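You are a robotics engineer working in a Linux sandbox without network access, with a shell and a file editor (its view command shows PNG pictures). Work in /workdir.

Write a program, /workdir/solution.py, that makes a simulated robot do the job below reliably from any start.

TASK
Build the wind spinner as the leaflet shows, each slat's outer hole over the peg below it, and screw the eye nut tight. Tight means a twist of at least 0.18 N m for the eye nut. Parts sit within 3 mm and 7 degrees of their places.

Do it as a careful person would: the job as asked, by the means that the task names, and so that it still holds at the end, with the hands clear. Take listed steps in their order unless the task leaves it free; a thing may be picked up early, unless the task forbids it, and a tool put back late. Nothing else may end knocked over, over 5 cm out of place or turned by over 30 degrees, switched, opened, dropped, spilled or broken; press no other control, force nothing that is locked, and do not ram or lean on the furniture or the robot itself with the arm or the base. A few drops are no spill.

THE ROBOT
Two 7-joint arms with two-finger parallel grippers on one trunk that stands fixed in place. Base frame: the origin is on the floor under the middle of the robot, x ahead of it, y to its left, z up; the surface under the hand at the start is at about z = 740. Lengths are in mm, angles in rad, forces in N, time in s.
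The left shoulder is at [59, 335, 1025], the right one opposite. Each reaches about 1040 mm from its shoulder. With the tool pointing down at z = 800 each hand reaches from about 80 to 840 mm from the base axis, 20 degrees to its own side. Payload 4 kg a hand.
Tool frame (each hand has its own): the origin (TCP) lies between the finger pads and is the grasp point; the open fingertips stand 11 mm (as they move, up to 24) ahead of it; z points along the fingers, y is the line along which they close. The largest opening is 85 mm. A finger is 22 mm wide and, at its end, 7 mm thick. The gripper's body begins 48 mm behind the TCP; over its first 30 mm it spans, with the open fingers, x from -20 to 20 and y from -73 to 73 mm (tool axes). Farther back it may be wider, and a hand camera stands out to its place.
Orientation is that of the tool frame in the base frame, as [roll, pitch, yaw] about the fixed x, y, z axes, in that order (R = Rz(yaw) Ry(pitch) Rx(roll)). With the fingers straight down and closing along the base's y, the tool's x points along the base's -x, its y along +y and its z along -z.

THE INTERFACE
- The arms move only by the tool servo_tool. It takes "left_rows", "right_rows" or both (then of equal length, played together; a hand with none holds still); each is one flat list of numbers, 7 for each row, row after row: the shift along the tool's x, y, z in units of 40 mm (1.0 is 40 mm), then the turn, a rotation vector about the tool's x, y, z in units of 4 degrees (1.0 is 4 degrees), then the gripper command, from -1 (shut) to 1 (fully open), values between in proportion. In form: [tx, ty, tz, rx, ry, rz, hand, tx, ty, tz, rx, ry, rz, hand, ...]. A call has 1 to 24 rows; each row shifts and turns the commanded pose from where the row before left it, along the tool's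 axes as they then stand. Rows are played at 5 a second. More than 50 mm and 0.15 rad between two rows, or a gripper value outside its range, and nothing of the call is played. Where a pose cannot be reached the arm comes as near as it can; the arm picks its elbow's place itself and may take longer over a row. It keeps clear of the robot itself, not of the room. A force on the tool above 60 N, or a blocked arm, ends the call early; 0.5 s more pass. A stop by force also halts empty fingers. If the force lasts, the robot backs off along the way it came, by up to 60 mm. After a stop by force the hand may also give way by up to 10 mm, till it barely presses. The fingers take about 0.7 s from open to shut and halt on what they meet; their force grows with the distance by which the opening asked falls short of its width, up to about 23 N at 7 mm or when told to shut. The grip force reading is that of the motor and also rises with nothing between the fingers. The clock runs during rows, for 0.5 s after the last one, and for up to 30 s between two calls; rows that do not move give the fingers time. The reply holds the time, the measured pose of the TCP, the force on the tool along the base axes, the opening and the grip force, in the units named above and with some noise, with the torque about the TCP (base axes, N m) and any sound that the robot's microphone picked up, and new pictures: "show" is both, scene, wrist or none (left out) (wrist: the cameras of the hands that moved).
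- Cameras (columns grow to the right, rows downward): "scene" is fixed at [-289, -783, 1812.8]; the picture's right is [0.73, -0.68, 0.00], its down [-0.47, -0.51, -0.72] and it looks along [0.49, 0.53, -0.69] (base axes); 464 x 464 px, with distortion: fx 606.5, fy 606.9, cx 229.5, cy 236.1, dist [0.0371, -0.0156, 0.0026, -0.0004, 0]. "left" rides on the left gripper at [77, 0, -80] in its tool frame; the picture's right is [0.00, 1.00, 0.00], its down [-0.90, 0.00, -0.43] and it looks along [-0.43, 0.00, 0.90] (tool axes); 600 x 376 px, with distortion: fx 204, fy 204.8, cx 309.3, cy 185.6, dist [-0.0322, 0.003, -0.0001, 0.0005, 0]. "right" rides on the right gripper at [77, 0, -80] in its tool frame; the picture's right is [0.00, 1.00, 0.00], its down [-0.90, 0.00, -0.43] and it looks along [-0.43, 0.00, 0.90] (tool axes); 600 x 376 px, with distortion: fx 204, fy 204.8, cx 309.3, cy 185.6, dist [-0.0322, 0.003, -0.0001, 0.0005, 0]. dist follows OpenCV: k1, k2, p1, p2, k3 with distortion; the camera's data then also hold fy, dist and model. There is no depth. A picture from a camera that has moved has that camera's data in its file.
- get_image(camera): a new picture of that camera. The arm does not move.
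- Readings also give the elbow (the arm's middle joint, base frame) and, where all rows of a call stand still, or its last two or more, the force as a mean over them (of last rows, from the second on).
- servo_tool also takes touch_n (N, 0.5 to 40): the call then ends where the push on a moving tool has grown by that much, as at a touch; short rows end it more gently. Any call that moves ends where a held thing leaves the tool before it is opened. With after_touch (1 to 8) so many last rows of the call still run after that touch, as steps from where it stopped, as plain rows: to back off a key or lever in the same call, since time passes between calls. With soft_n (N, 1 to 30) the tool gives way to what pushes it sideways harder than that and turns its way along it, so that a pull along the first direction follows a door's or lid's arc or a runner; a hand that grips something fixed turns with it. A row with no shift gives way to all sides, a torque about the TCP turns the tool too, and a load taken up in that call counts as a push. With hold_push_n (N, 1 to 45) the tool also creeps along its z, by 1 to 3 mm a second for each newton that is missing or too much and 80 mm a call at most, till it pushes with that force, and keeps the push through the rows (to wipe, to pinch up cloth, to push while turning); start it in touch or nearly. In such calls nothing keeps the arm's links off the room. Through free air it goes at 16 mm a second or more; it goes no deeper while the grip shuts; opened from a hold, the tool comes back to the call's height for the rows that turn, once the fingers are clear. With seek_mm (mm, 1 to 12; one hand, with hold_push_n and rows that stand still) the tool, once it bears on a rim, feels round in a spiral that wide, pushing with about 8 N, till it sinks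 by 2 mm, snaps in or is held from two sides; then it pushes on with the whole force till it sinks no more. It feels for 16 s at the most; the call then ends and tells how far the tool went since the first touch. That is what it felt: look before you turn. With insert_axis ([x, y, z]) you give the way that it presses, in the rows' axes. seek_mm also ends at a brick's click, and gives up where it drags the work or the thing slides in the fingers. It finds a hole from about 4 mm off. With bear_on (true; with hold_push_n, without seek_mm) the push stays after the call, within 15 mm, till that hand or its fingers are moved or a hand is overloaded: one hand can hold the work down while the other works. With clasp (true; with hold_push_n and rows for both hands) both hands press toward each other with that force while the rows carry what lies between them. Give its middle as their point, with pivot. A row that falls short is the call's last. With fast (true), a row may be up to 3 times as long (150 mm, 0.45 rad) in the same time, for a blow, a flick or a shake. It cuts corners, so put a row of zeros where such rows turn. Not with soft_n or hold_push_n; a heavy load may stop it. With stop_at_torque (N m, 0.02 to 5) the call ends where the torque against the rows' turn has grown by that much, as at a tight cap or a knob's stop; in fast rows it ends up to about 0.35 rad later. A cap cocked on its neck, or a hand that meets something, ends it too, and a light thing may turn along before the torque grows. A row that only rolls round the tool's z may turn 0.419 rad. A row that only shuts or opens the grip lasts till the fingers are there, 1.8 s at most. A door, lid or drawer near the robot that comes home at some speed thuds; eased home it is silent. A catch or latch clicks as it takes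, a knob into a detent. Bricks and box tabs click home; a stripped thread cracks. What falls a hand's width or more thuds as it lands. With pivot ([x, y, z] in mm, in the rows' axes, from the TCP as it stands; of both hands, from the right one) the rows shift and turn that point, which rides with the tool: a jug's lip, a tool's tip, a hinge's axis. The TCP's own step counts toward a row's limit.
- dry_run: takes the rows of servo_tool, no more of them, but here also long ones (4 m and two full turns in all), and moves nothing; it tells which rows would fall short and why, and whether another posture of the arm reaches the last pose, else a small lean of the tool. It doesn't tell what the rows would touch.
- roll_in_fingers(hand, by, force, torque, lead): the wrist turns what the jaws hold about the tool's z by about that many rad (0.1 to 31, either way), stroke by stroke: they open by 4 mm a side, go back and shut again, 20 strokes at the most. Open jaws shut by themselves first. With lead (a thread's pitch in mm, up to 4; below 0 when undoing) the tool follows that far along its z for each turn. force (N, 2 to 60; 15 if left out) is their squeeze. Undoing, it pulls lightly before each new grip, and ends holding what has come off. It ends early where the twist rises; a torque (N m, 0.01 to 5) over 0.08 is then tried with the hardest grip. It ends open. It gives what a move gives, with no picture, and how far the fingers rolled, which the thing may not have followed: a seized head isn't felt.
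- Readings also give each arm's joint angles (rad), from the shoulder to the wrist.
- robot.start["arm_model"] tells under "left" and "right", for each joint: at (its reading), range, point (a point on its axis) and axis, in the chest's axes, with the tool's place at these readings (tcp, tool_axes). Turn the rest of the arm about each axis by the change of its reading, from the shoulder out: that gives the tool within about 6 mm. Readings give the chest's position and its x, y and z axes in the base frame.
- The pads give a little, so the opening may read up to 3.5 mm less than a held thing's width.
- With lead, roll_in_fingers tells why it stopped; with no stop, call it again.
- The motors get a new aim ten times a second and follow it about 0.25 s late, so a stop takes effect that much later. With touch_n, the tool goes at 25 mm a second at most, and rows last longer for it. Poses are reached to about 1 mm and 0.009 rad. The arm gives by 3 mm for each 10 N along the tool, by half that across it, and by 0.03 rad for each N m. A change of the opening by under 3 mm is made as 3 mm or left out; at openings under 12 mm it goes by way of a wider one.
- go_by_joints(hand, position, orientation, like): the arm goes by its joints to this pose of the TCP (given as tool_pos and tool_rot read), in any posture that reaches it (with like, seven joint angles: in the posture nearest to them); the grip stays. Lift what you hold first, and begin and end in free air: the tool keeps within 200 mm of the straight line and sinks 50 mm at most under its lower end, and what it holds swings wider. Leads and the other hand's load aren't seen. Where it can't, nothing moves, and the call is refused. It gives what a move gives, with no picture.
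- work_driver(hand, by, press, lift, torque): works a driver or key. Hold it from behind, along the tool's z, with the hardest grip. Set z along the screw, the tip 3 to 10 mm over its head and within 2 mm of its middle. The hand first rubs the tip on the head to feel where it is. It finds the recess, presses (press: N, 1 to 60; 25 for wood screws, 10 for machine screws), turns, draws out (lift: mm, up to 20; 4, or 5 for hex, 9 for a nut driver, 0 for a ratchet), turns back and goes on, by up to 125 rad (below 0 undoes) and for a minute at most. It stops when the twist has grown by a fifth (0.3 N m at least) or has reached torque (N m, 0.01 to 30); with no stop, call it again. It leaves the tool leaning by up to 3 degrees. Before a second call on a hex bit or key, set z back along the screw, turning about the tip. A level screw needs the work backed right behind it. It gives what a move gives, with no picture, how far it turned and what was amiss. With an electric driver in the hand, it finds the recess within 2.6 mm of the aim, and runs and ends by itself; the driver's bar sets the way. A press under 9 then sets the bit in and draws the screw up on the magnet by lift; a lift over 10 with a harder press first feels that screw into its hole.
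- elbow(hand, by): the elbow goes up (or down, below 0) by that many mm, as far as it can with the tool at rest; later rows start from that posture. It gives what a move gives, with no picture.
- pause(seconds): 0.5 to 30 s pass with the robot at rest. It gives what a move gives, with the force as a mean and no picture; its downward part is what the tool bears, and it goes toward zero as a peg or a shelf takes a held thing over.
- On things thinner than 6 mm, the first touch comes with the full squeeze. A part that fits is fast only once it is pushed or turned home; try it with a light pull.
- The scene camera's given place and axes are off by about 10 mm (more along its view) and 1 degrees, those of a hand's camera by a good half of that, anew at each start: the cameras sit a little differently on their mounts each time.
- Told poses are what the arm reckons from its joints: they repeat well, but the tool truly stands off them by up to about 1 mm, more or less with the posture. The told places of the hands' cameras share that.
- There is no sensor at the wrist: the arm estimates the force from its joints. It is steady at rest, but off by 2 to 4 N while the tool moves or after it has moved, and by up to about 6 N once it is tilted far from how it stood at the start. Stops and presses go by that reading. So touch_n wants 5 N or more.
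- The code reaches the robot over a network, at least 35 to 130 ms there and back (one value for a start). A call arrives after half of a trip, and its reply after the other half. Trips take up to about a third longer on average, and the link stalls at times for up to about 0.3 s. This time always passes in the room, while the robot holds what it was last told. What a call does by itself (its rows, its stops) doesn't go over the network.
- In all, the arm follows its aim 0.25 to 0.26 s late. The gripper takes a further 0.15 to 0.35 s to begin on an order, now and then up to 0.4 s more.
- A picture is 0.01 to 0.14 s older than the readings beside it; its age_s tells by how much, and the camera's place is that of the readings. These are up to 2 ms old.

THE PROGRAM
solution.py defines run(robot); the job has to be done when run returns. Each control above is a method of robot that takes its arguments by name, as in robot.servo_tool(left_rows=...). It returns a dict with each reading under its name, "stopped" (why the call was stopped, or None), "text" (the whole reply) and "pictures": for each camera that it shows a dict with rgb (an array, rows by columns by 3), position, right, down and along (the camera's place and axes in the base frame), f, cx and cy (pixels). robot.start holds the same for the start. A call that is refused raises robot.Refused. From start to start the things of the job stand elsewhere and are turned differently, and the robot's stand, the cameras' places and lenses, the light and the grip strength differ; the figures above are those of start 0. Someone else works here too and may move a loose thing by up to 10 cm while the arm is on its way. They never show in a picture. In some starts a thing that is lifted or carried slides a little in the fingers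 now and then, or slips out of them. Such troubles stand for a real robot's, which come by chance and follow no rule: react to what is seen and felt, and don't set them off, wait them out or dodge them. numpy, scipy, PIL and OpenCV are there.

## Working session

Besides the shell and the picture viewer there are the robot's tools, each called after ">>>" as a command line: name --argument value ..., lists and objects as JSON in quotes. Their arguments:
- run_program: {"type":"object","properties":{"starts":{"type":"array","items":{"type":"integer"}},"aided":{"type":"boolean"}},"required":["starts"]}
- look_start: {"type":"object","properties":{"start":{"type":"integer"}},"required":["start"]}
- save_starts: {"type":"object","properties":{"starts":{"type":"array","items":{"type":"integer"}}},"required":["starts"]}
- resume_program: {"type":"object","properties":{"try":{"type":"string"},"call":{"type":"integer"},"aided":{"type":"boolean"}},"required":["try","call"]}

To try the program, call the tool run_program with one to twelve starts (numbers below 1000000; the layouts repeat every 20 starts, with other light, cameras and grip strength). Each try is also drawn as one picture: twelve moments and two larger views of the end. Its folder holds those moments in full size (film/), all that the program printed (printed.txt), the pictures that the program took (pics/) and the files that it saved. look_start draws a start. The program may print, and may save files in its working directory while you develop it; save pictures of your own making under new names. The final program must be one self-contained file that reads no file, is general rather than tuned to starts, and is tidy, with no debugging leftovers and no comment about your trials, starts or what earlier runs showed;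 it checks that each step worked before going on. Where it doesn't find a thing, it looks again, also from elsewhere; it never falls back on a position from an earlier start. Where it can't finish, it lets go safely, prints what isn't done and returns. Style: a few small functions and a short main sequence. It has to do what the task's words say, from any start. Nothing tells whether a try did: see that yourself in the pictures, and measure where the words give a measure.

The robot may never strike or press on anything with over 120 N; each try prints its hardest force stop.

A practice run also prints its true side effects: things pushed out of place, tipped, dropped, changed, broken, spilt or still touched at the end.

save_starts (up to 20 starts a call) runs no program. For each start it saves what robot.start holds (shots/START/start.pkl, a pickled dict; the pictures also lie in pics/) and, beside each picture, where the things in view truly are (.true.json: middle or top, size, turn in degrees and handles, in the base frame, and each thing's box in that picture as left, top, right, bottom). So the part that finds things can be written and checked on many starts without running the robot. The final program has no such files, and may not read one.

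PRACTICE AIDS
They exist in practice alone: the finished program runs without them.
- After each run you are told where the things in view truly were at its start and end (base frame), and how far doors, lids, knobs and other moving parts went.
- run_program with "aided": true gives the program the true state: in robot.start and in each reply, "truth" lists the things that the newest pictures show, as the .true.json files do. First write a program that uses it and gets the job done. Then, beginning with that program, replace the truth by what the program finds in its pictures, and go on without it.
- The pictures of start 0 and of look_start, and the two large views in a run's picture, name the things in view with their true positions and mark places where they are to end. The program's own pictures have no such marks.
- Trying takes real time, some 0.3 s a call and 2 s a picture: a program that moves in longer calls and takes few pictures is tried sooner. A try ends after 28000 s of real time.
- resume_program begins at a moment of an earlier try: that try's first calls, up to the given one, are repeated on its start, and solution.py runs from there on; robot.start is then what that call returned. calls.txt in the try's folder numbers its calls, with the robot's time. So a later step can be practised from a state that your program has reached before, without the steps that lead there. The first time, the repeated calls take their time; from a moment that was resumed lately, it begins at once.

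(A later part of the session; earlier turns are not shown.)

```bash
cd /workdir; ls; wc -l src/*; cat mk.sh; cat ed.py; cat src/a_geom.py src/b_parts.py
```

```text
col.py
dbg.py
dev.py
ed.py
exp2.py
exp3.py
exp4.py
exp5.py
exp_common.py
geo.py
geo2.py
hd.py
leaf.py
lib0.py
mk.sh
mont.py
mont2.py
my
par.sh
pics
rp.py
runs
shots
solution.py
src
start0
surv
t1.py
t10.py
t11.py
t12.py
t13.py
t2.py
t3.py
t4.py
t5.py
t6.py
t7.py
t8.py
t9.py
tab.py
vis0.py
x_nonut.py
x_res.py
  159 src/a_geom.py
  216 src/b_parts.py
  177 src/c_vision.py
  207 src/d_hand.py
  197 src/e_find.py
  154 src/f_bench.py
  113 src/g_plan.py
  164 src/h_act.py
   42 src/i_main.py
 1429 total
#!/bin/bash
cat src/[a-y]_*.py dbg.py "$@" > solution.py && python -c "import ast;ast.parse(open('solution.py').read())" && wc -l solution.py
def sub(f,a,b):
    f=f if '/' in f or f.endswith('.py') else __import__('glob').glob(f'/workdir/src/{f}_*.py')[0]
    s=open(f).read(); assert s.count(a)==1,(f,s.count(a),a); open(f,'w').write(s.replace(a,b))
"""Builds the wind spinner: ten slats and a bead threaded on the rod, then the eye nut screwed tight.

Lengths are in mm, angles in degrees, poses are 4 x 4 matrices in the base frame.
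"""
import collections
import functools
import itertools

import cv2
import numpy as np
from scipy.spatial.transform import Rotation

inv, norm = np.linalg.inv, np.linalg.norm


# ---------------------------------------------------------------- geometry

def pose(place=(0, 0, 0), axes=np.eye(3)):
    T = np.eye(4)
    T[:3, :3], T[:3, 3] = axes, place
    return T


def shift(x=0, y=0, z=0):
    return pose((x, y, z))


def raised(T, height):
    return shift(z=height) @ T


def rotation(vector):
    return cv2.Rodrigues(np.array(vector, float))[0]


def turn(axes, *angles):
    """Turns about the moving axes, one after the other."""
    turns = [rotation(np.eye(3)['xyz'.index(axis)] * np.radians(angle)) for axis, angle in zip(axes, angles)]
    return pose(axes=functools.reduce(np.matmul, turns))


def apply(T, points):
    return np.asarray(points, float) @ T[:3, :3].T + T[:3, 3]


def unit(v):
    return v / (norm(v, axis=-1, keepdims=True) + 1e-12)


def wrap(angle):
    return (angle + 180) % 360 - 180


def heading(v):
    return np.degrees(np.arctan2(v[1], v[0]))


def tilt(T):
    return np.degrees(np.arccos(np.clip(T[2, 2], -1, 1)))


def level(T):
    """The same place and heading, standing upright."""
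    return pose(T[:3, 3]) @ turn('z', heading(T[:, 0]))


def offset(A, B):
    """Shift and rotation vector (rad) that take pose A to pose B, along the base axes."""
    return np.r_[B[:3, 3] - A[:3, 3], Rotation.from_matrix(B[:3, :3] @ A[:3, :3].T).as_rotvec()]


def moved(T, step):
    return pose(T[:3, 3] + step[:3], rotation(step[3:]) @ T[:3, :3])


def between(A, B, count):
    return [moved(A, step) for step in np.linspace(0, offset(A, B), count)]


def tool(yaw=0, lean=0):
    """Fingers down. At yaw 0 the hand's camera looks toward +x; lean swings the fingertips that way."""
    return turn('zy', yaw, 180 - lean)


def pointing_down(T):
    return moved(T, np.r_[0, 0, 0, Rotation.align_vectors([0, 0, -1], T[:3, 2])[0].as_rotvec()])


def grid(xs, ys, zs):
    return np.stack(np.meshgrid(xs, ys, zs, indexing='ij'), -1).reshape(-1, 3)


def box(low, high, T=np.eye(4)):
    """A solid box as (pose of its middle, half sizes)."""
    low, high = np.array(low, float), np.array(high, float)
    return T @ pose((low + high) / 2), (high - low) / 2


def disc_boxes(radius, height, T):
    corner = np.array([0.98, 0.39, 0]) * radius
    return [box(-corner, corner + [0, 0, height], T @ turn('z', angle)) for angle in (0, 45, 90, 135)]


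def grown(boxes, margin):
    return [(T, half + margin) for T, half in boxes]


def clearance(boxes, others):
    """The least gap between two sets of boxes along a separating axis, up to 40; not above zero where they overlap."""
    (A, a), (B, b) = (map(np.array, zip(*group)) for group in (boxes, others))
    u, v, apart = A[:, :3, :3].swapaxes(1, 2), B[:, :3, :3].swapaxes(1, 2), B[:, :3, 3] - A[:, None, :3, 3]
    i, j = np.nonzero((abs(apart) - a[:, None] @ abs(u) - (b[:, None] @ abs(v))[:, 0]).max(2) < 40)
    u, v = u[i], v[j]
    axes = np.hstack([u, v, unit(np.cross(u[:, :, None], v[:, None])).reshape(-1, 9, 3)]).swapaxes(1, 2)
    gaps = abs(apart[i, j, None] @ axes) - a[i, None] @ abs(u @ axes) - b[j, None] @ abs(v @ axes)
    return gaps.max((1, 2)).min(initial=40)


def hidden(points, eye, boxes):
    """Which of the points lie behind one of the boxes as seen from the eye."""
    blocked = np.zeros(len(points), bool)
    for T, half in boxes:
        start, ray = (eye - T[:3, 3]) @ T[:3, :3], T[:3, :3].T @ (points - eye).T + 1e-9
        a, b = (-half - start)[:, None] / ray, (half - start)[:, None] / ray
        enter, leave = np.minimum(a, b).max(0), np.maximum(a, b).min(0)
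        blocked |= (enter < leave) & (enter < 0.985) & (leave > 0)
    return blocked


def tip_reach(opening):
    """How far the fingertips stand ahead of the TCP."""
    return np.sqrt(57.15 ** 2 - (opening / 2 - 5) ** 2) - 32.1


@functools.cache
def finger_boxes(opening):
    tip, w = tip_reach(opening), opening / 2
    steps = [(11, w, w + 7.2, tip - 7, tip), (11, w, w + 14.5, tip - 39, tip - 7),
             (17, w - 4, w + 34, tip - 55, tip - 39), (20, 12, max(62, w + 37), -90, tip - 55)]
    return [box((-x, min(s * a, s * b), z0), (x, max(s * a, s * b), z1))
            for x, a, b, z0, z1 in steps for s in (1, -1)]


PALM = box((-23, -43, -90), (23, 43, -46))
HAND_BODY = [PALM, box((-43, -43, -140), (43, 43, -82)),
             box((-50, -50, -360), (50, 50, -137)), box((-56, -18, -118), (-30, 18, -79)),
             box((58, -19, -120), (102, 19, -77)), box((30, -51, -170), (88, 51, -134))]


def hand_boxes(T, opening):
    return [(T @ middle, half) for middle, half in finger_boxes(opening) + HAND_BODY]


Grasp = collections.namedtuple('Grasp', 'pose width')       # the tool's pose in the part's frame


def pinch(T, width, lean=0):
    """A grasp along the y of T with the fingertips down to its origin."""
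    return Grasp(T @ shift(z=11 * abs(np.sin(np.radians(lean)))) @ tool(0, lean) @ shift(z=-tip_reach(width)), width)


# ---------------------------------------------------------------- the parts' shapes

ORDER = ['blue', 'green', 'yellow', 'orange', 'red', 'red', 'orange', 'yellow', 'green', 'blue', 'bead']
LENGTH = {'blue': 80, 'green': 105, 'yellow': 130, 'orange': 155, 'red': 180}
WIDTH, THICK = 28, 13               # of every slat
ARM, PEG_TURN, PEG_HIGH = 24, 200, 8    # outer hole and peg lie this far from the rod, and this far apart
FOOT_HIGH, ROD_HIGH, BEAD_HIGH = 22, 179, 18
RING_HIGH, RING_RADIUS, RING_TUBE = 27.5, 13.3, 3.2
TABLE_Z, BOARD_SIZE = 740, (800, 320, 15)

# hue and its tolerance, range of saturation, range of brightness; the grey board counts as neutral and 1
COLOURS = {'red': (2, 9, 0.42, 2, 0.15, 9), 'orange': (21, 8, 0.57, 2, 0.15, 9), 'yellow': (48, 9, 0.48, 2, 0.15, 9),
           'green': (132, 35, 0.25, 2, 0.15, 9), 'blue': (218, 18, 0.33, 2, 0.15, 9),
           'nut': (43, 10, 0.46, 2, 0.15, 9), 'glint': (52, 13, 0.12, 2, 1.9, 9),
           'bead': (32, 9, 0.22, 0.6, 0.4, 9), 'peg': (32, 14, 0.2, 0.58, 0.5, 9),
           'board': (0, 200, -1, 0.2, 0.6, 1.5), 'foot': (0, 200, -1, 0.28, -1, 0.78)}


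def edge_line(a, b, out, outline, spacing=4):
    """Samples of an edge, one per row: place, direction, outward side, whether it is outline."""
    a, b = np.array(a, float), np.array(b, float)
    count = int(np.clip(norm(b - a) / spacing, 3, 30))
    samples = np.full((count, 10), [*a, *unit(b - a), *out, outline])
    samples[:, :3] += np.arange(1, count + 1)[:, None] / (count + 1) * (b - a)
    return samples


def edge_arc(middle, radius, count, outline=False, start=0.0, span=2 * np.pi):
    a = start + (np.arange(count) + 0.5) / count * span
    out = np.c_[np.cos(a), np.sin(a), 0 * a]
    return np.c_[middle + radius * out, -np.sin(a), np.cos(a), 0 * a, out, np.full(count, outline)]


def box_edges(eye, low, high):
    """The edges that show. The far edge of a side seen at a grazing angle counts as outline only."""
    bounds, found = np.array([low, high], float), []
    for i, j, si, sj in itertools.product(range(3), range(3), (0, 1), (0, 1)):
        if i < j:
            ends = bounds.copy()
            ends[:, i], ends[:, j] = bounds[si, i], bounds[sj, j]
            out = np.zeros(3)
            out[i], out[j] = 2 * si - 1, 2 * sj - 1
            facing = (out * unit(eye - ends.mean(0)))[[i, j]]
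            if facing.max() > 0:
                outline = facing.min() <= 0
                edge = edge_line(*ends, out, outline)
                narrow = facing[np.argmin((bounds[1] - bounds[0])[[j, i]])]
                found.append(np.c_[edge, np.full(len(edge), not (0 < narrow < 0.3 and outline))])
    return np.vstack(found)


def cylinder_edges(eye, radius, low, high, count):
    near = np.arctan2(eye[1], eye[0])
    half = np.arccos(min(radius / norm(eye[:2]), 1))
    found = []
    for a in (near - half, near + half):
        out = np.array([np.cos(a), np.sin(a), 0])
        found.append(edge_line(radius * out + [0, 0, low], radius * out + [0, 0, high], out, True, 2.5))
    for z, face_shows, way in ((low, eye[2] < low, -1), (high, eye[2] > high, 1)):
        found.append(edge_arc([0, 0, z], radius, count, not face_shows, near - half, 2 * half))
        if face_shows:
            found.append(edge_arc([0, 0, z], radius, count, True, near + half, 2 * np.pi - 2 * half))
        else:
            found[-1][:, 6:9] = [0, 0, way]
    return np.vstack(found)


def sharp(*edges):
    """Marks edge samples as fit for exact measuring."""
    edges = np.vstack(edges)
    return np.c_[edges, np.ones(len(edges))]


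class Part:
    """A thing of known shape. The origin is the middle of its underside."""
    low = high = None
    length = 30

    def __init__(self, name, T):
        self.name, self.T = name, T

    def boxes(self):
        return [box(self.low, self.high, self.T)]

    def at(self, T):
        return type(self)(self.name, T)

    def edges(self, eye):
        return box_edges(eye, self.low, self.high)


class Board(Part):
    """The grey work board. Its origin is the middle of its top."""
    low, high = np.multiply(BOARD_SIZE, (-0.5, -0.5, -1)), np.multiply(BOARD_SIZE, (0.5, 0.5, 0))


class Slat(Part):
    """Its x points from the middle hole to the outer hole."""
    peg = apply(turn('z', PEG_TURN), [ARM, 0, THICK])

    def __init__(self, name, T):
        super().__init__(name, T)
        self.length = LENGTH[name]
        self.low, self.high = (-self.length / 2, -WIDTH / 2, 0), (self.length / 2, WIDTH / 2, THICK)

    def boxes(self):
        return super().boxes() + [box(self.peg - [3, 3, 0], self.peg + [3, 3, PEG_HIGH], self.T)]

    def proper_grasps(self):
        """By the sides at the middle hole, leaning so that the rod passes the hand."""
        return [pinch(turn('z', end) @ shift(-2, 0, 1.5), WIDTH, lean) for end in (0, 180) for lean in (30, 20, 0)]

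    def other_grasps(self):
        """By the sides or faces anywhere along it, by the peg, or by the ends."""
        places = [along for along in (0, 20, -20, 45, -45, 70, -70) if abs(along) < self.length / 2 - 15]
        ways = [(0, -4, 0), (0, -4, 30), (0, -4, -30), (0, -1, 0), (0, 1, 0), (0, 3, 0), (12, -1, 0), (-12, -1, 0)]
        middle, grasps = shift(z=THICK / 2), []
        for side, end, along, (roll, z, lean) in itertools.product(range(0, 360, 90), (0, 180), places, ways):
            T = middle @ turn('xz', side + roll, end) @ shift(along, 0, z)
            grasps.append(pinch(T, THICK if side % 180 else WIDTH, lean))
        for yaw, z in itertools.product(range(0, 360, 90), (1.5, 3)):
            grasps.append(pinch(pose(self.peg + [0, 0, z]) @ turn('z', yaw), 6))
        for roll, yaw in itertools.product(range(0, 360, 20), (90, -90)) if self.length < 85 else ():
            grasps.append(pinch(middle @ turn('xz', roll, yaw) @ shift(z=-4), self.length))
        return grasps

    def edges(self, eye):
        z = THICK - 0.5 if eye[2] > THICK / 2 else 0.5
        holes = [edge_arc([x, 0, z], 3.35, 10) for x in (0, ARM)]
        edges = box_edges(eye, self.low, self.high)
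        return np.vstack([edges, sharp(*holes)]) if abs(unit(eye)[2]) > 0.25 else edges


class Foot(Part):
    """The rod's foot. Its x points to the peg."""

    def boxes(self):
        return disc_boxes(40, FOOT_HIGH - 2, self.T)

    def edges(self, eye):
        return sharp(cylinder_edges(eye, 40, 0, 18, 24), edge_arc([ARM, 0, FOOT_HIGH + PEG_HIGH - 1], 2.7, 10))


class Rod(Part):
    """The rod by itself, with the foot's origin."""
    low, high = (-3, -3, 0), (3, 3, ROD_HIGH)

    def edges(self, eye):
        edges = cylinder_edges(eye, 3, ROD_HIGH - 75, ROD_HIGH - 2, 1)
        return sharp(edges[edges[:, 5] > 0.5])


class Bead(Part):
    def boxes(self):
        return disc_boxes(15, BEAD_HIGH, self.T)

    def proper_grasps(self):
        return [pinch(turn('z', yaw) @ shift(z=2.5), 30) for yaw in range(0, 360, 45)]

    def other_grasps(self):
        ways = [(turn('zy', yaw, side) @ shift(z=-6), lean) for yaw in range(0, 360, 30)
                for side, lean in ((0, 0), (0, 30), (0, -30), (90, 0), (-90, 0))]
        return [pinch(shift(z=BEAD_HIGH / 2) @ T, 30, lean) for T, lean in ways]

    def edges(self, eye):
        side = cylinder_edges(eye, 14.9, 4, 14, 14)
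        top = edge_arc([0, 0, BEAD_HIGH], 11, 28, True)
        rim = side[(side[:, 9] > 0) & ((side[:, 2] < 13.9) | (abs(unit(eye)[2]) > 0.75))]
        far = top[(top[:, :2] @ unit(eye[:2]) < -5) & (abs(unit(eye)[2]) < 0.65)]
        return sharp(rim, far, edge_arc([0, 0, BEAD_HIGH - 1 if eye[2] > 9 else 1], 3.3, 12))


class Nut(Part):
    """Its z is the thread's axis, toward the ring; the ring lies in the x-z plane."""

    def boxes(self):
        ring = [box((-16, -3, 18), (16, 3, 44), self.T), box((-11, -3, 13), (11, 3, 18), self.T)]
        return disc_boxes(11.8, 13, self.T) + ring

    def proper_grasps(self):
        return [pinch(turn('z', yaw) @ shift(z=16), 2 * RING_TUBE) for yaw in (0, 180)]

    def other_grasps(self):
        """By the ring's faces from above, or by the body from the side."""
        grasps = [pinch(turn('z', yaw) @ shift(z=23), 2 * RING_TUBE, lean) for yaw in (0, 180) for lean in (0, 25, -25)]
        for side, yaw, (slant, z) in itertools.product((90, -90), (0, 180), ((75, 1.5), (90, 3), (110, 1), (130, -3))):
            grasps.append(pinch(shift(z=z) @ turn('zyz', side, slant, yaw) @ shift(z=-8), 23.5))
        return grasps

    @staticmethod
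    def contains(points):
        x, y, z = np.moveaxis(points, -1, 0)
        body = (np.hypot(x, y) < 11.5) & (z > 0) & (z < 13)
        return body | (np.hypot(np.hypot(x, z - RING_HIGH) - RING_RADIUS, y) < RING_TUBE)

    def edges(self, eye):
        a = np.linspace(-0.8, np.pi + 0.8, 22)
        middle = np.c_[RING_RADIUS * np.cos(a), 0 * a, RING_HIGH + RING_RADIUS * np.sin(a)]
        along = np.c_[-np.sin(a), 0 * a, np.cos(a)]
        out = unit(np.cross(along, eye - middle))
        ring = [np.c_[middle + s * RING_TUBE * out, along, s * out, np.ones(len(a))] for s in (1, -1)]
        edges = np.vstack([cylinder_edges(eye, 11.8, 0, 13, 12), *ring])
        edges = edges[edges[:, 9] > 0]
        beside = edges[:, :3] + edges[:, 6:9]
        sight = beside[:, None] + np.arange(-30, 31, 2.0)[:, None] * unit(beside - eye)[:, None]
        return sharp(edges[~self.contains(sight).any(1)])


def boxes_of(parts):
    return [solid for part in parts for solid in part.boxes()]


def new_part(name, T):
    return {'bead': Bead, 'nut': Nut}.get(name, Slat)(name, T)
```

```bash
cd /workdir; cat src/c_vision.py src/d_hand.py
```

```text
# ---------------------------------------------------------------- pictures and model fitting

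class View:
    """A picture of a hand's camera."""

    def __init__(self, picture, hand):
        self.hand, self.tool = hand, hand.pose
        self.cover = [(self.tool @ T, half + 1) for T, half in [*finger_boxes(float(hand.read('opening'))), PALM]]
        axes = Rotation.from_matrix(np.c_[picture['right'], picture['down'], picture['along']])
        self.told = pose(picture['position'], axes.as_matrix())
        self.lens = np.array([[picture['f'], 0, picture['cx']], [0, picture['fy'], picture['cy']], [0, 0, 1]])
        self.dist = np.array(picture['dist'], float)
        self.rgb = picture['rgb'].astype(np.float32)
        hand.grey = self.board_colour()
        self.rgb /= np.float32(hand.grey)
        self.hsv = cv2.cvtColor(cv2.GaussianBlur(self.rgb, (0, 0), 0.6), cv2.COLOR_RGB2HSV)
        self.masks = {}

    def board_colour(self):
        """How the grey board comes out in this picture."""
        points = self.hand.ground[self.shows(self.hand.ground)]
        colours = self.sample(self.rgb, points).clip(1) if len(points) else np.zeros((0, 3))
        grey = self.hand.grey
        for within in (0.35, 0.15, 0.08):
            near = np.ptp(np.log(colours / grey), axis=1) < within
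            grey = np.median(colours[near], 0) if near.sum() > 40 else grey
        return grey

    @property
    def camera(self):
        return self.told @ self.hand.mount

    @property
    def eye(self):
        return self.camera[:3, 3]

    def mask(self, name):
        """How much each pixel looks like the named part, 0 to 1."""
        if name not in self.masks:
            hue, within, least, most, darkest, brightest = COLOURS[name]
            h, s, v = cv2.split(self.hsv)
            margins = [(within - abs(wrap(h - hue))) / 5, (s - least) / 0.16, (most - s) / 0.16,
                       (v - darkest) / 0.1, (brightest - v) / 0.3]
            mask = np.prod([np.clip(margin + 0.5, 0, 1) for margin in margins], 0)
            self.masks[name] = np.maximum(mask, self.mask('glint')) if name == 'nut' else mask
        return self.masks[name]

    def pixels(self, points):
        local = apply(inv(self.camera), points)
        flat = np.clip(local[..., :2] / np.maximum(local[..., 2:], 1), -2, 2)
        x, y = flat[..., 0], flat[..., 1]
        (k1, k2, p1, p2, k3), r = self.dist, x * x + y * y
        bulge = 1 + r * (k1 + r * (k2 + r * k3))
        bent = np.stack([x * bulge + 2 * p1 * x * y + p2 * (r + 2 * x * x),
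                         y * bulge + 2 * p2 * x * y + p1 * (r + 2 * y * y)], -1)
        return bent * self.lens[[0, 1], [0, 1]] + self.lens[:2, 2]

    def shows(self, points, covers=()):
        at = self.pixels(points)
        inside = ((at > 4) & (at < np.array(self.rgb.shape[1::-1]) - 5)).all(1)
        return inside & ~hidden(points, self.eye, [*self.cover, *covers])

    def weights(self, points, covers=()):
        """How well the points show: best from near and from straight above."""
        sight = self.eye - points
        return self.shows(points, covers) * (300 * sight[:, 2] / (sight ** 2).sum(1)) ** 2

    def sample(self, image, points):
        return read_pixels(image, self.pixels(points))


def read_pixels(image, at):
    grid = np.float32(at if at.ndim == 3 else at[None])
    values = cv2.remap(image, grid, None, cv2.INTER_CUBIC, borderMode=cv2.BORDER_REPLICATE)
    return values if at.ndim == 3 else values[0]


def find_edges(image, at, across, reach):
    """Distance in pixels along 'across' to the nearest strong edge, NaN where there is none.

    In a mask the edge must lead from inside to outside; in a colour picture any change counts.
    """
    steps = np.arange(-reach - 1.5, reach + 1.6, 0.5)
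    line = at[:, None] + steps[:, None] * across[:, None]
    profile = sum(read_pixels(image, line + a * across[:, None, ::-1] * [1, -1]) for a in (-0.8, 0, 0.8)) / 3
    change = profile[:, :-3] - profile[:, 3:]
    change, least = (norm(change, axis=2), 0.09) if image.ndim == 3 else (change, 0.12)
    steps = (steps[4:-1] + steps[1:-4]) / 2
    before, here, after = change[:, :-2], change[:, 1:-1], change[:, 2:]
    peaks = here * (here >= after) * (here > before) * (here > least)
    best = np.arange(len(at)), np.argmax(peaks * np.exp(-0.5 * (steps / reach) ** 2), 1)
    bend = np.minimum(before[best] - 2 * here[best] + after[best], -1e-6)
    return np.where(peaks[best] > 0, steps[best[1]] + 0.25 * (before[best] - after[best]) / bend, np.nan)


def measure(part, view, reach, covers=()):
    """Edge samples of the part in the view: their places, pixels per mm of shift, and misses in pixels.

    A wide search follows the outline of the part's colour, a narrow one all of its edges.
    """
    edges = part.edges(apply(inv(part.T), view.eye))
    by_colour = reach > 3 and part.name in (*ORDER, 'nut')
    edges = edges[edges[:, 9 if by_colour else 10] > 0]
    points = apply(part.T, edges[:, :3])
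    shown = view.shows(points, covers)
    if shown.sum() < 10 or norm(points[0] - view.eye) > 620:
        return np.zeros((0, 3)), np.zeros((0, 3)), np.zeros(0)
    edges, points = edges[shown], points[shown]
    at = view.pixels(points)
    slope = np.stack([view.pixels(points + 0.1 * e) - at for e in np.eye(3)], -1) * 10
    along, out = (np.einsum('nij,nj->ni', slope, edges[:, k:k + 3] @ part.T[:3, :3].T) for k in (3, 6))
    across = unit(along[:, ::-1] * [1, -1])
    across *= np.where((across * out).sum(1) < 0, -1, 1)[:, None]
    miss = find_edges(view.mask(part.name) if by_colour else view.rgb, at, across, reach)
    return points, np.einsum('ni,nij->nj', across, slope), miss


FREE, FLAT = (20, 20, 20, 20, 20, 20), (20, 20, 0.01, 0.01, 0.01, 20)
COARSE, FINE = (12, 9, 6, 4, 4), (3, 2.5, 2, 1.5, 1.5)


def fit(parts, views, reaches, slack=FREE, axes=np.eye(3), covers=(), calibrate=False):
    """Moves the parts (and the cameras on their mounts) till the edges in the views agree with them.

    slack says how far (mm, degrees) a part may stray from its present pose along and about the axes.
    """
    hands = list({view.hand.name: view.hand for view in views}.values()) if calibrate else []
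    things, frame = len(parts) + len(hands), np.kron(np.eye(2), axes)
    stiff = [frame @ np.diag((np.array(s) * np.repeat([1, np.pi / 180], 3)) ** -2.0) @ frame.T
             for s in [slack] * len(parts) + [(6, 6, 6, 0.8, 0.8, 0.8)] * len(hands)]
    prior = np.einsum('ab,aij->aibj', np.eye(things), stiff).reshape(6 * things, -1)
    homes = [part.T for part in parts]
    for reach in reaches:
        slopes, misses = [np.zeros((0, 6 * things))], [np.zeros(0)]
        for (k, part), view in itertools.product(enumerate(parts), views):
            points, slope, miss = measure(part, view, reach, covers)
            rows = np.zeros((len(points), things, 6))
            rows[:, k] = np.c_[slope, np.cross(points - part.T[:3, 3], slope)]
            if calibrate:
                own = np.kron(np.eye(2), view.told[:3, :3])
                rows[:, len(parts) + hands.index(view.hand)] = -np.c_[slope, np.cross(points - view.eye, slope)] @ own
            slopes.append(rows[np.isfinite(miss)].reshape(-1, 6 * things))
            misses.append(miss[np.isfinite(miss)])
        strayed = np.concatenate([offset(home, part.T) for home, part in zip(homes, parts)]
                                 + [offset(np.eye(4), hand.mount) for hand in hands])
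        step = robust_step(np.vstack(slopes), np.concatenate(misses), prior, strayed, reach).reshape(-1, 6)
        for part, change in zip(parts, step):
            part.T = moved(part.T, change)
        for hand, change in zip(hands, step[len(parts):]):
            hand.mount = moved(hand.mount, change)


def robust_step(slopes, misses, prior, strayed, reach):
    """A least squares step that pays little heed to stray edges."""
    step = np.zeros(len(prior))
    for spread in reach * np.array([0.8, 0.5, 0.3, 0.25]):
        weighted = slopes.T / (1 + ((misses - slopes @ step) / spread) ** 2) / (0.5 * reach) ** 2
        step = np.linalg.solve(weighted @ slopes + prior, weighted @ misses - prior @ strayed)
    return step


def agreement(part, views, covers=()):
    """The share of the part's edges that the views show just where its pose puts them."""
    miss = np.concatenate([[]] + [measure(part, view, 2, covers)[2] for view in views])
    return float((abs(miss) < 0.8).mean()) if len(miss) else 0.0


def votes(name, points, views, covers=(), doubt=0.05):
    """How far the views agree that the points have the named colour, 0 to 1."""
    weights = [view.weights(points, covers) for view in views]
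    return sum(w * view.sample(view.mask(name), points) for w, view in zip(weights, views)) / (sum(weights) + doubt)


def best_views(place, views, count=6):
    return sorted(views, key=lambda view: -view.weights(place[None])[0])[:count]


# ---------------------------------------------------------------- arms and hands

class Mishap(Exception):
    """A step did not work out. It is worth another try after a fresh look."""


class Halt(Exception):
    """The job cannot go on."""


class Arm:
    """The arm's geometry, to choose postures with a high elbow and room in every joint."""
    SWIVELS = np.array([0, 20, -20, 40, -40, 55, -55])      # of the elbow, from its highest place
    MARGINS = np.array([0.3, 0.1, 0.3, 0.08, 0.3, 0.12, 0.3])

    def __init__(self, start, name):
        model = start['arm_model'][name]
        self.at, self.range, self.axis = (np.array(model[key]) for key in ('at', 'range', 'axis'))
        self.range[3, 0] += 0.3     # keeps the elbow bent
        self.point = np.array(model['point']) + start['chest position']
        self.tool = pose(np.add(model['tcp'], start['chest position']), np.transpose(model['tool_axes']))
        chain = np.vstack([self.point[1::2], self.tool[:3, 3]])
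        self.links = norm(np.diff(chain, axis=0), axis=1)
        self.shoulder = np.r_[self.point[0, :2], chain[0, 2]]
        self.sense = np.sign(self.axis[2] @ (chain[1] - chain[0]))
        self.zero = self.at - self.twists(*self.axis[1:], self.tool[:3, 0])

    def twists(self, *axes):
        """The angle about each joint's axis from the axis before it to the one after it."""
        axes = unit(np.stack(np.broadcast_arrays([1, 0, 0], self.axis[0], *axes), -2))
        before, own, after = axes[..., :-2, :], axes[..., 1:-1, :], axes[..., 2:, :]
        return np.arctan2((np.cross(before, after) * own).sum(-1), (before * after).sum(-1))

    def place(self, joints):
        T = np.eye(4)
        for point, axis, angle in zip(self.point, self.axis, joints - self.at):
            T = T @ pose(point, rotation(axis * angle)) @ pose(-point)
        return T @ self.tool

    def posture(self, *poses):
        """The first pose's joint angles in the posture that suits all poses best, and the room that it leaves.

        The room is 1 where it is ample, 0 at the joints' margins, and -1 at their limits or out of reach.
        """
        (upper, fore, hand), T = self.links, np.array(poses)
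        span = T[:, :3, 3] - hand * T[:, :3, 2] - self.shoulder
        far = norm(span, axis=1, keepdims=True)
        way, ahead = span / far, (upper ** 2 - fore ** 2 + far ** 2) / (2 * far)
        if abs(ahead).max() >= upper:
            return None, -1
        above, swivel = unit([0, 0, 1] - way[:, 2:] * way), np.radians(self.SWIVELS)[:, None, None]
        aside = np.cos(swivel) * above + np.sin(swivel) * np.cross(way, above)
        elbow = ahead * way + np.sqrt(upper ** 2 - ahead ** 2) * aside
        u, f, t = unit(elbow), unit(span - elbow), T[:, :3, 2]
        first = np.cross([0, 0, 1], u) * np.sign((u * way)[..., :2].sum(-1, keepdims=True))
        s = self.sense
        joints = self.zero + self.twists(first, s * u, np.cross(u, f), s * f, np.cross(f, t), s * t, T[:, :3, 0])
        joints = (joints + np.pi) % (2 * np.pi) - np.pi
        room = np.minimum(joints - self.range[:, 0], self.range[:, 1] - joints) / self.MARGINS - 1
        room = room.min((1, 2)).clip(max=1)
        choice = np.argmax(room - abs(self.SWIVELS) / 100)
        return joints[choice, 0], room[choice]

    def room(self, *poses):
        return self.posture(*poses)[1]


class Hand:
    """One arm with its gripper and camera."""

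    def __init__(self, robot, name):
        self.robot, self.name, self.arm = robot, name, Arm(robot.start, name)
        self.side = 1 if name == 'left' else -1
        self.reading = robot.start
        self.aim = self.pose            # the commanded pose, from which the next rows count
        self.gap = 85                   # the commanded opening
        self.mount = np.eye(4)          # where the camera truly sits, seen from where it is told to sit
        self.grey = np.array([95., 95, 95])     # how the board looks to the camera
        self.ground = grid(range(300, 580, 8), range(-330, 330, 8), TABLE_Z + 15)      # points on the board
        self.load = None                # the part in the fingers
        self.grip = self.width = None   # its pose in the tool frame, and its width between the fingers

    def read(self, what):
        return np.array(self.reading[f'{self.name}_{what}'])

    @property
    def pose(self):
        return pose(self.read('tool_pos'), Rotation.from_euler('xyz', self.read('tool_rot')).as_matrix())

    def boxes(self, T):
        """The hand and what it holds, with the tool at the pose."""
        return hand_boxes(T, float(self.read('opening'))) + (self.load.at(T @ self.grip).boxes() if self.load else [])

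    def rows(self, path, stride=45, swing=8):
        """Rows that lead from the commanded pose through the poses of the path."""
        rows, last = [], self.aim
        for goal in path:
            step = offset(last, goal)
            count = int(np.ceil(max(norm(step[:3]) / stride, np.degrees(norm(step[3:])) / swing, 1e-3)))
            for _ in range(count):
                local = step.reshape(2, 3) @ last[:3, :3] / count
                rows.append([*local[0] / 40, *np.degrees(local[1]) / 4, self.gap / 42.5 - 1])
                last = moved(last, step / count)
        return rows

    def play(self, rows, show='none', **options):
        for first in range(0, len(rows), 24):
            flat = [float(x) for row in rows[first:first + 24] for x in row]
            self.reading = self.robot.servo_tool(**{f'{self.name}_rows': flat}, **options,
                                                 show=show if first + 24 >= len(rows) else 'none')
            if self.reading['stopped']:
                return False
        return True

    def go(self, *path, stride=45, swing=8, **options):
        """Moves along straight lines. Tells whether the hand arrived."""
        return self.arrive(path[-1], self.play(self.rows(path, stride, swing), **options))

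    def arrive(self, goal, ran):
        miss = offset(self.pose, goal)
        self.aim = goal if ran and norm(miss[:3]) < 8 else self.pose
        return ran and norm(miss[:3]) < 4 and norm(miss[3:]) < 0.03

    def fly(self, goal, obstacles, then=()):
        """Goes by the joints, as high as the obstacles need, into a posture that suits the poses that follow."""
        for height in min(self.aim[2, 3], goal[2, 3]) + np.arange(0, 300, 25):
            first, last = (raised(T, max(height - T[2, 3], 0)) for T in (self.aim, goal))
            joints = self.arm.posture(last, goal, *then)[0]
            if joints is None:
                break
            way = [self.arm.place(q) for q in np.linspace(self.read('joint angles'), joints, 14)]
            way = [raised(T, up) for T, up in zip(way, np.linspace(first[2, 3] - self.aim[2, 3], 0, 14))]
            if clearance([solid for T in way for solid in self.boxes(T)], obstacles) > 20:
                if first[2, 3] > self.aim[2, 3] + 1:
                    self.go(first)
                legs = np.linspace(self.read('joint angles'), joints, 4)[1:3]
                if (self.swing_to(last, joints)
                        or all(self.swing_to(self.arm.place(q), q) for q in legs) and self.swing_to(last, joints)):
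                    return height <= goal[2, 3] or self.go(goal)
        return False

    def swing_to(self, T, joints):
        angles = Rotation.from_matrix(T[:3, :3]).as_euler('xyz')
        try:
            self.reading = self.robot.go_by_joints(hand=self.name, position=T[:3, 3].tolist(),
                                                   orientation=angles.tolist(), like=joints.tolist())
        except self.robot.Refused:
            return False
        return self.arrive(T, not self.reading['stopped'])

    def must_go(self, *path):
        """Moves through free air, and makes up for what the last touch has shifted the commanded pose."""
        self.go(*path)
        if not self.reading['stopped'] and 1.5 < norm(offset(self.pose, path[-1])[:3]) < 8:
            self.aim = self.pose
            self.go(path[-1])
        miss = offset(self.pose, path[-1])
        if norm(miss[:3]) > 4 or norm(miss[3:]) > 0.03:
            raise Mishap(f'the {self.name} hand was stopped on its way')

    def feel(self, goal, force, stride=3):
        """Moves on till the hand meets something, then eases off. Tells how far from the goal it got stuck."""
        self.go(goal, stride=stride, touch_n=force)
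        short = norm(offset(self.pose, goal)[:3])
        if norm(offset(self.pose, self.aim)[:3]) > 1.5:
            self.go(self.pose)
        return short

    def set_gap(self, gap):
        self.gap = min(gap, 85)
        self.go(self.aim)
        return float(self.read('opening'))

    def take(self, part, grasp):
        """Feels its way over the part and grips it."""
        at = part.T @ grasp.pose
        self.must_go(at @ shift(z=-30))
        if self.feel(at, 9, stride=5) > 5:
            raise Mishap(f'the fingers do not get round the {part.name} part')
        if not -4.5 < self.set_gap(0) - grasp.width < 3.5:
            self.release(grasp.width + 10)
            raise Mishap(f'the fingers did not close on the {part.name} part')
        self.load, self.grip, self.width = part, inv(self.pose) @ part.T, grasp.width
        self.grip[1, 3] = inv(grasp.pose)[1, 3]

    def release(self, gap):
        self.load = None
        self.set_gap(gap)

    def holds(self):
        if self.load and self.read('opening') < self.width - 5:
            self.load = None
        return bool(self.load)

    def look(self):
        """Takes a picture, and from it measures how the load sits in the fingers."""
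        self.go(self.aim, show='wrist')
        view = View(self.reading['pictures'][self.name], self)
        if self.load:
            held = find_held(self.load.at(view.tool @ self.grip), view)
            if not (held and self.holds()):
                raise Mishap('the part has slipped in the fingers')
            self.grip = inv(view.tool) @ held.T
            view.cover += grown(held.boxes(), 1)
        return view
```

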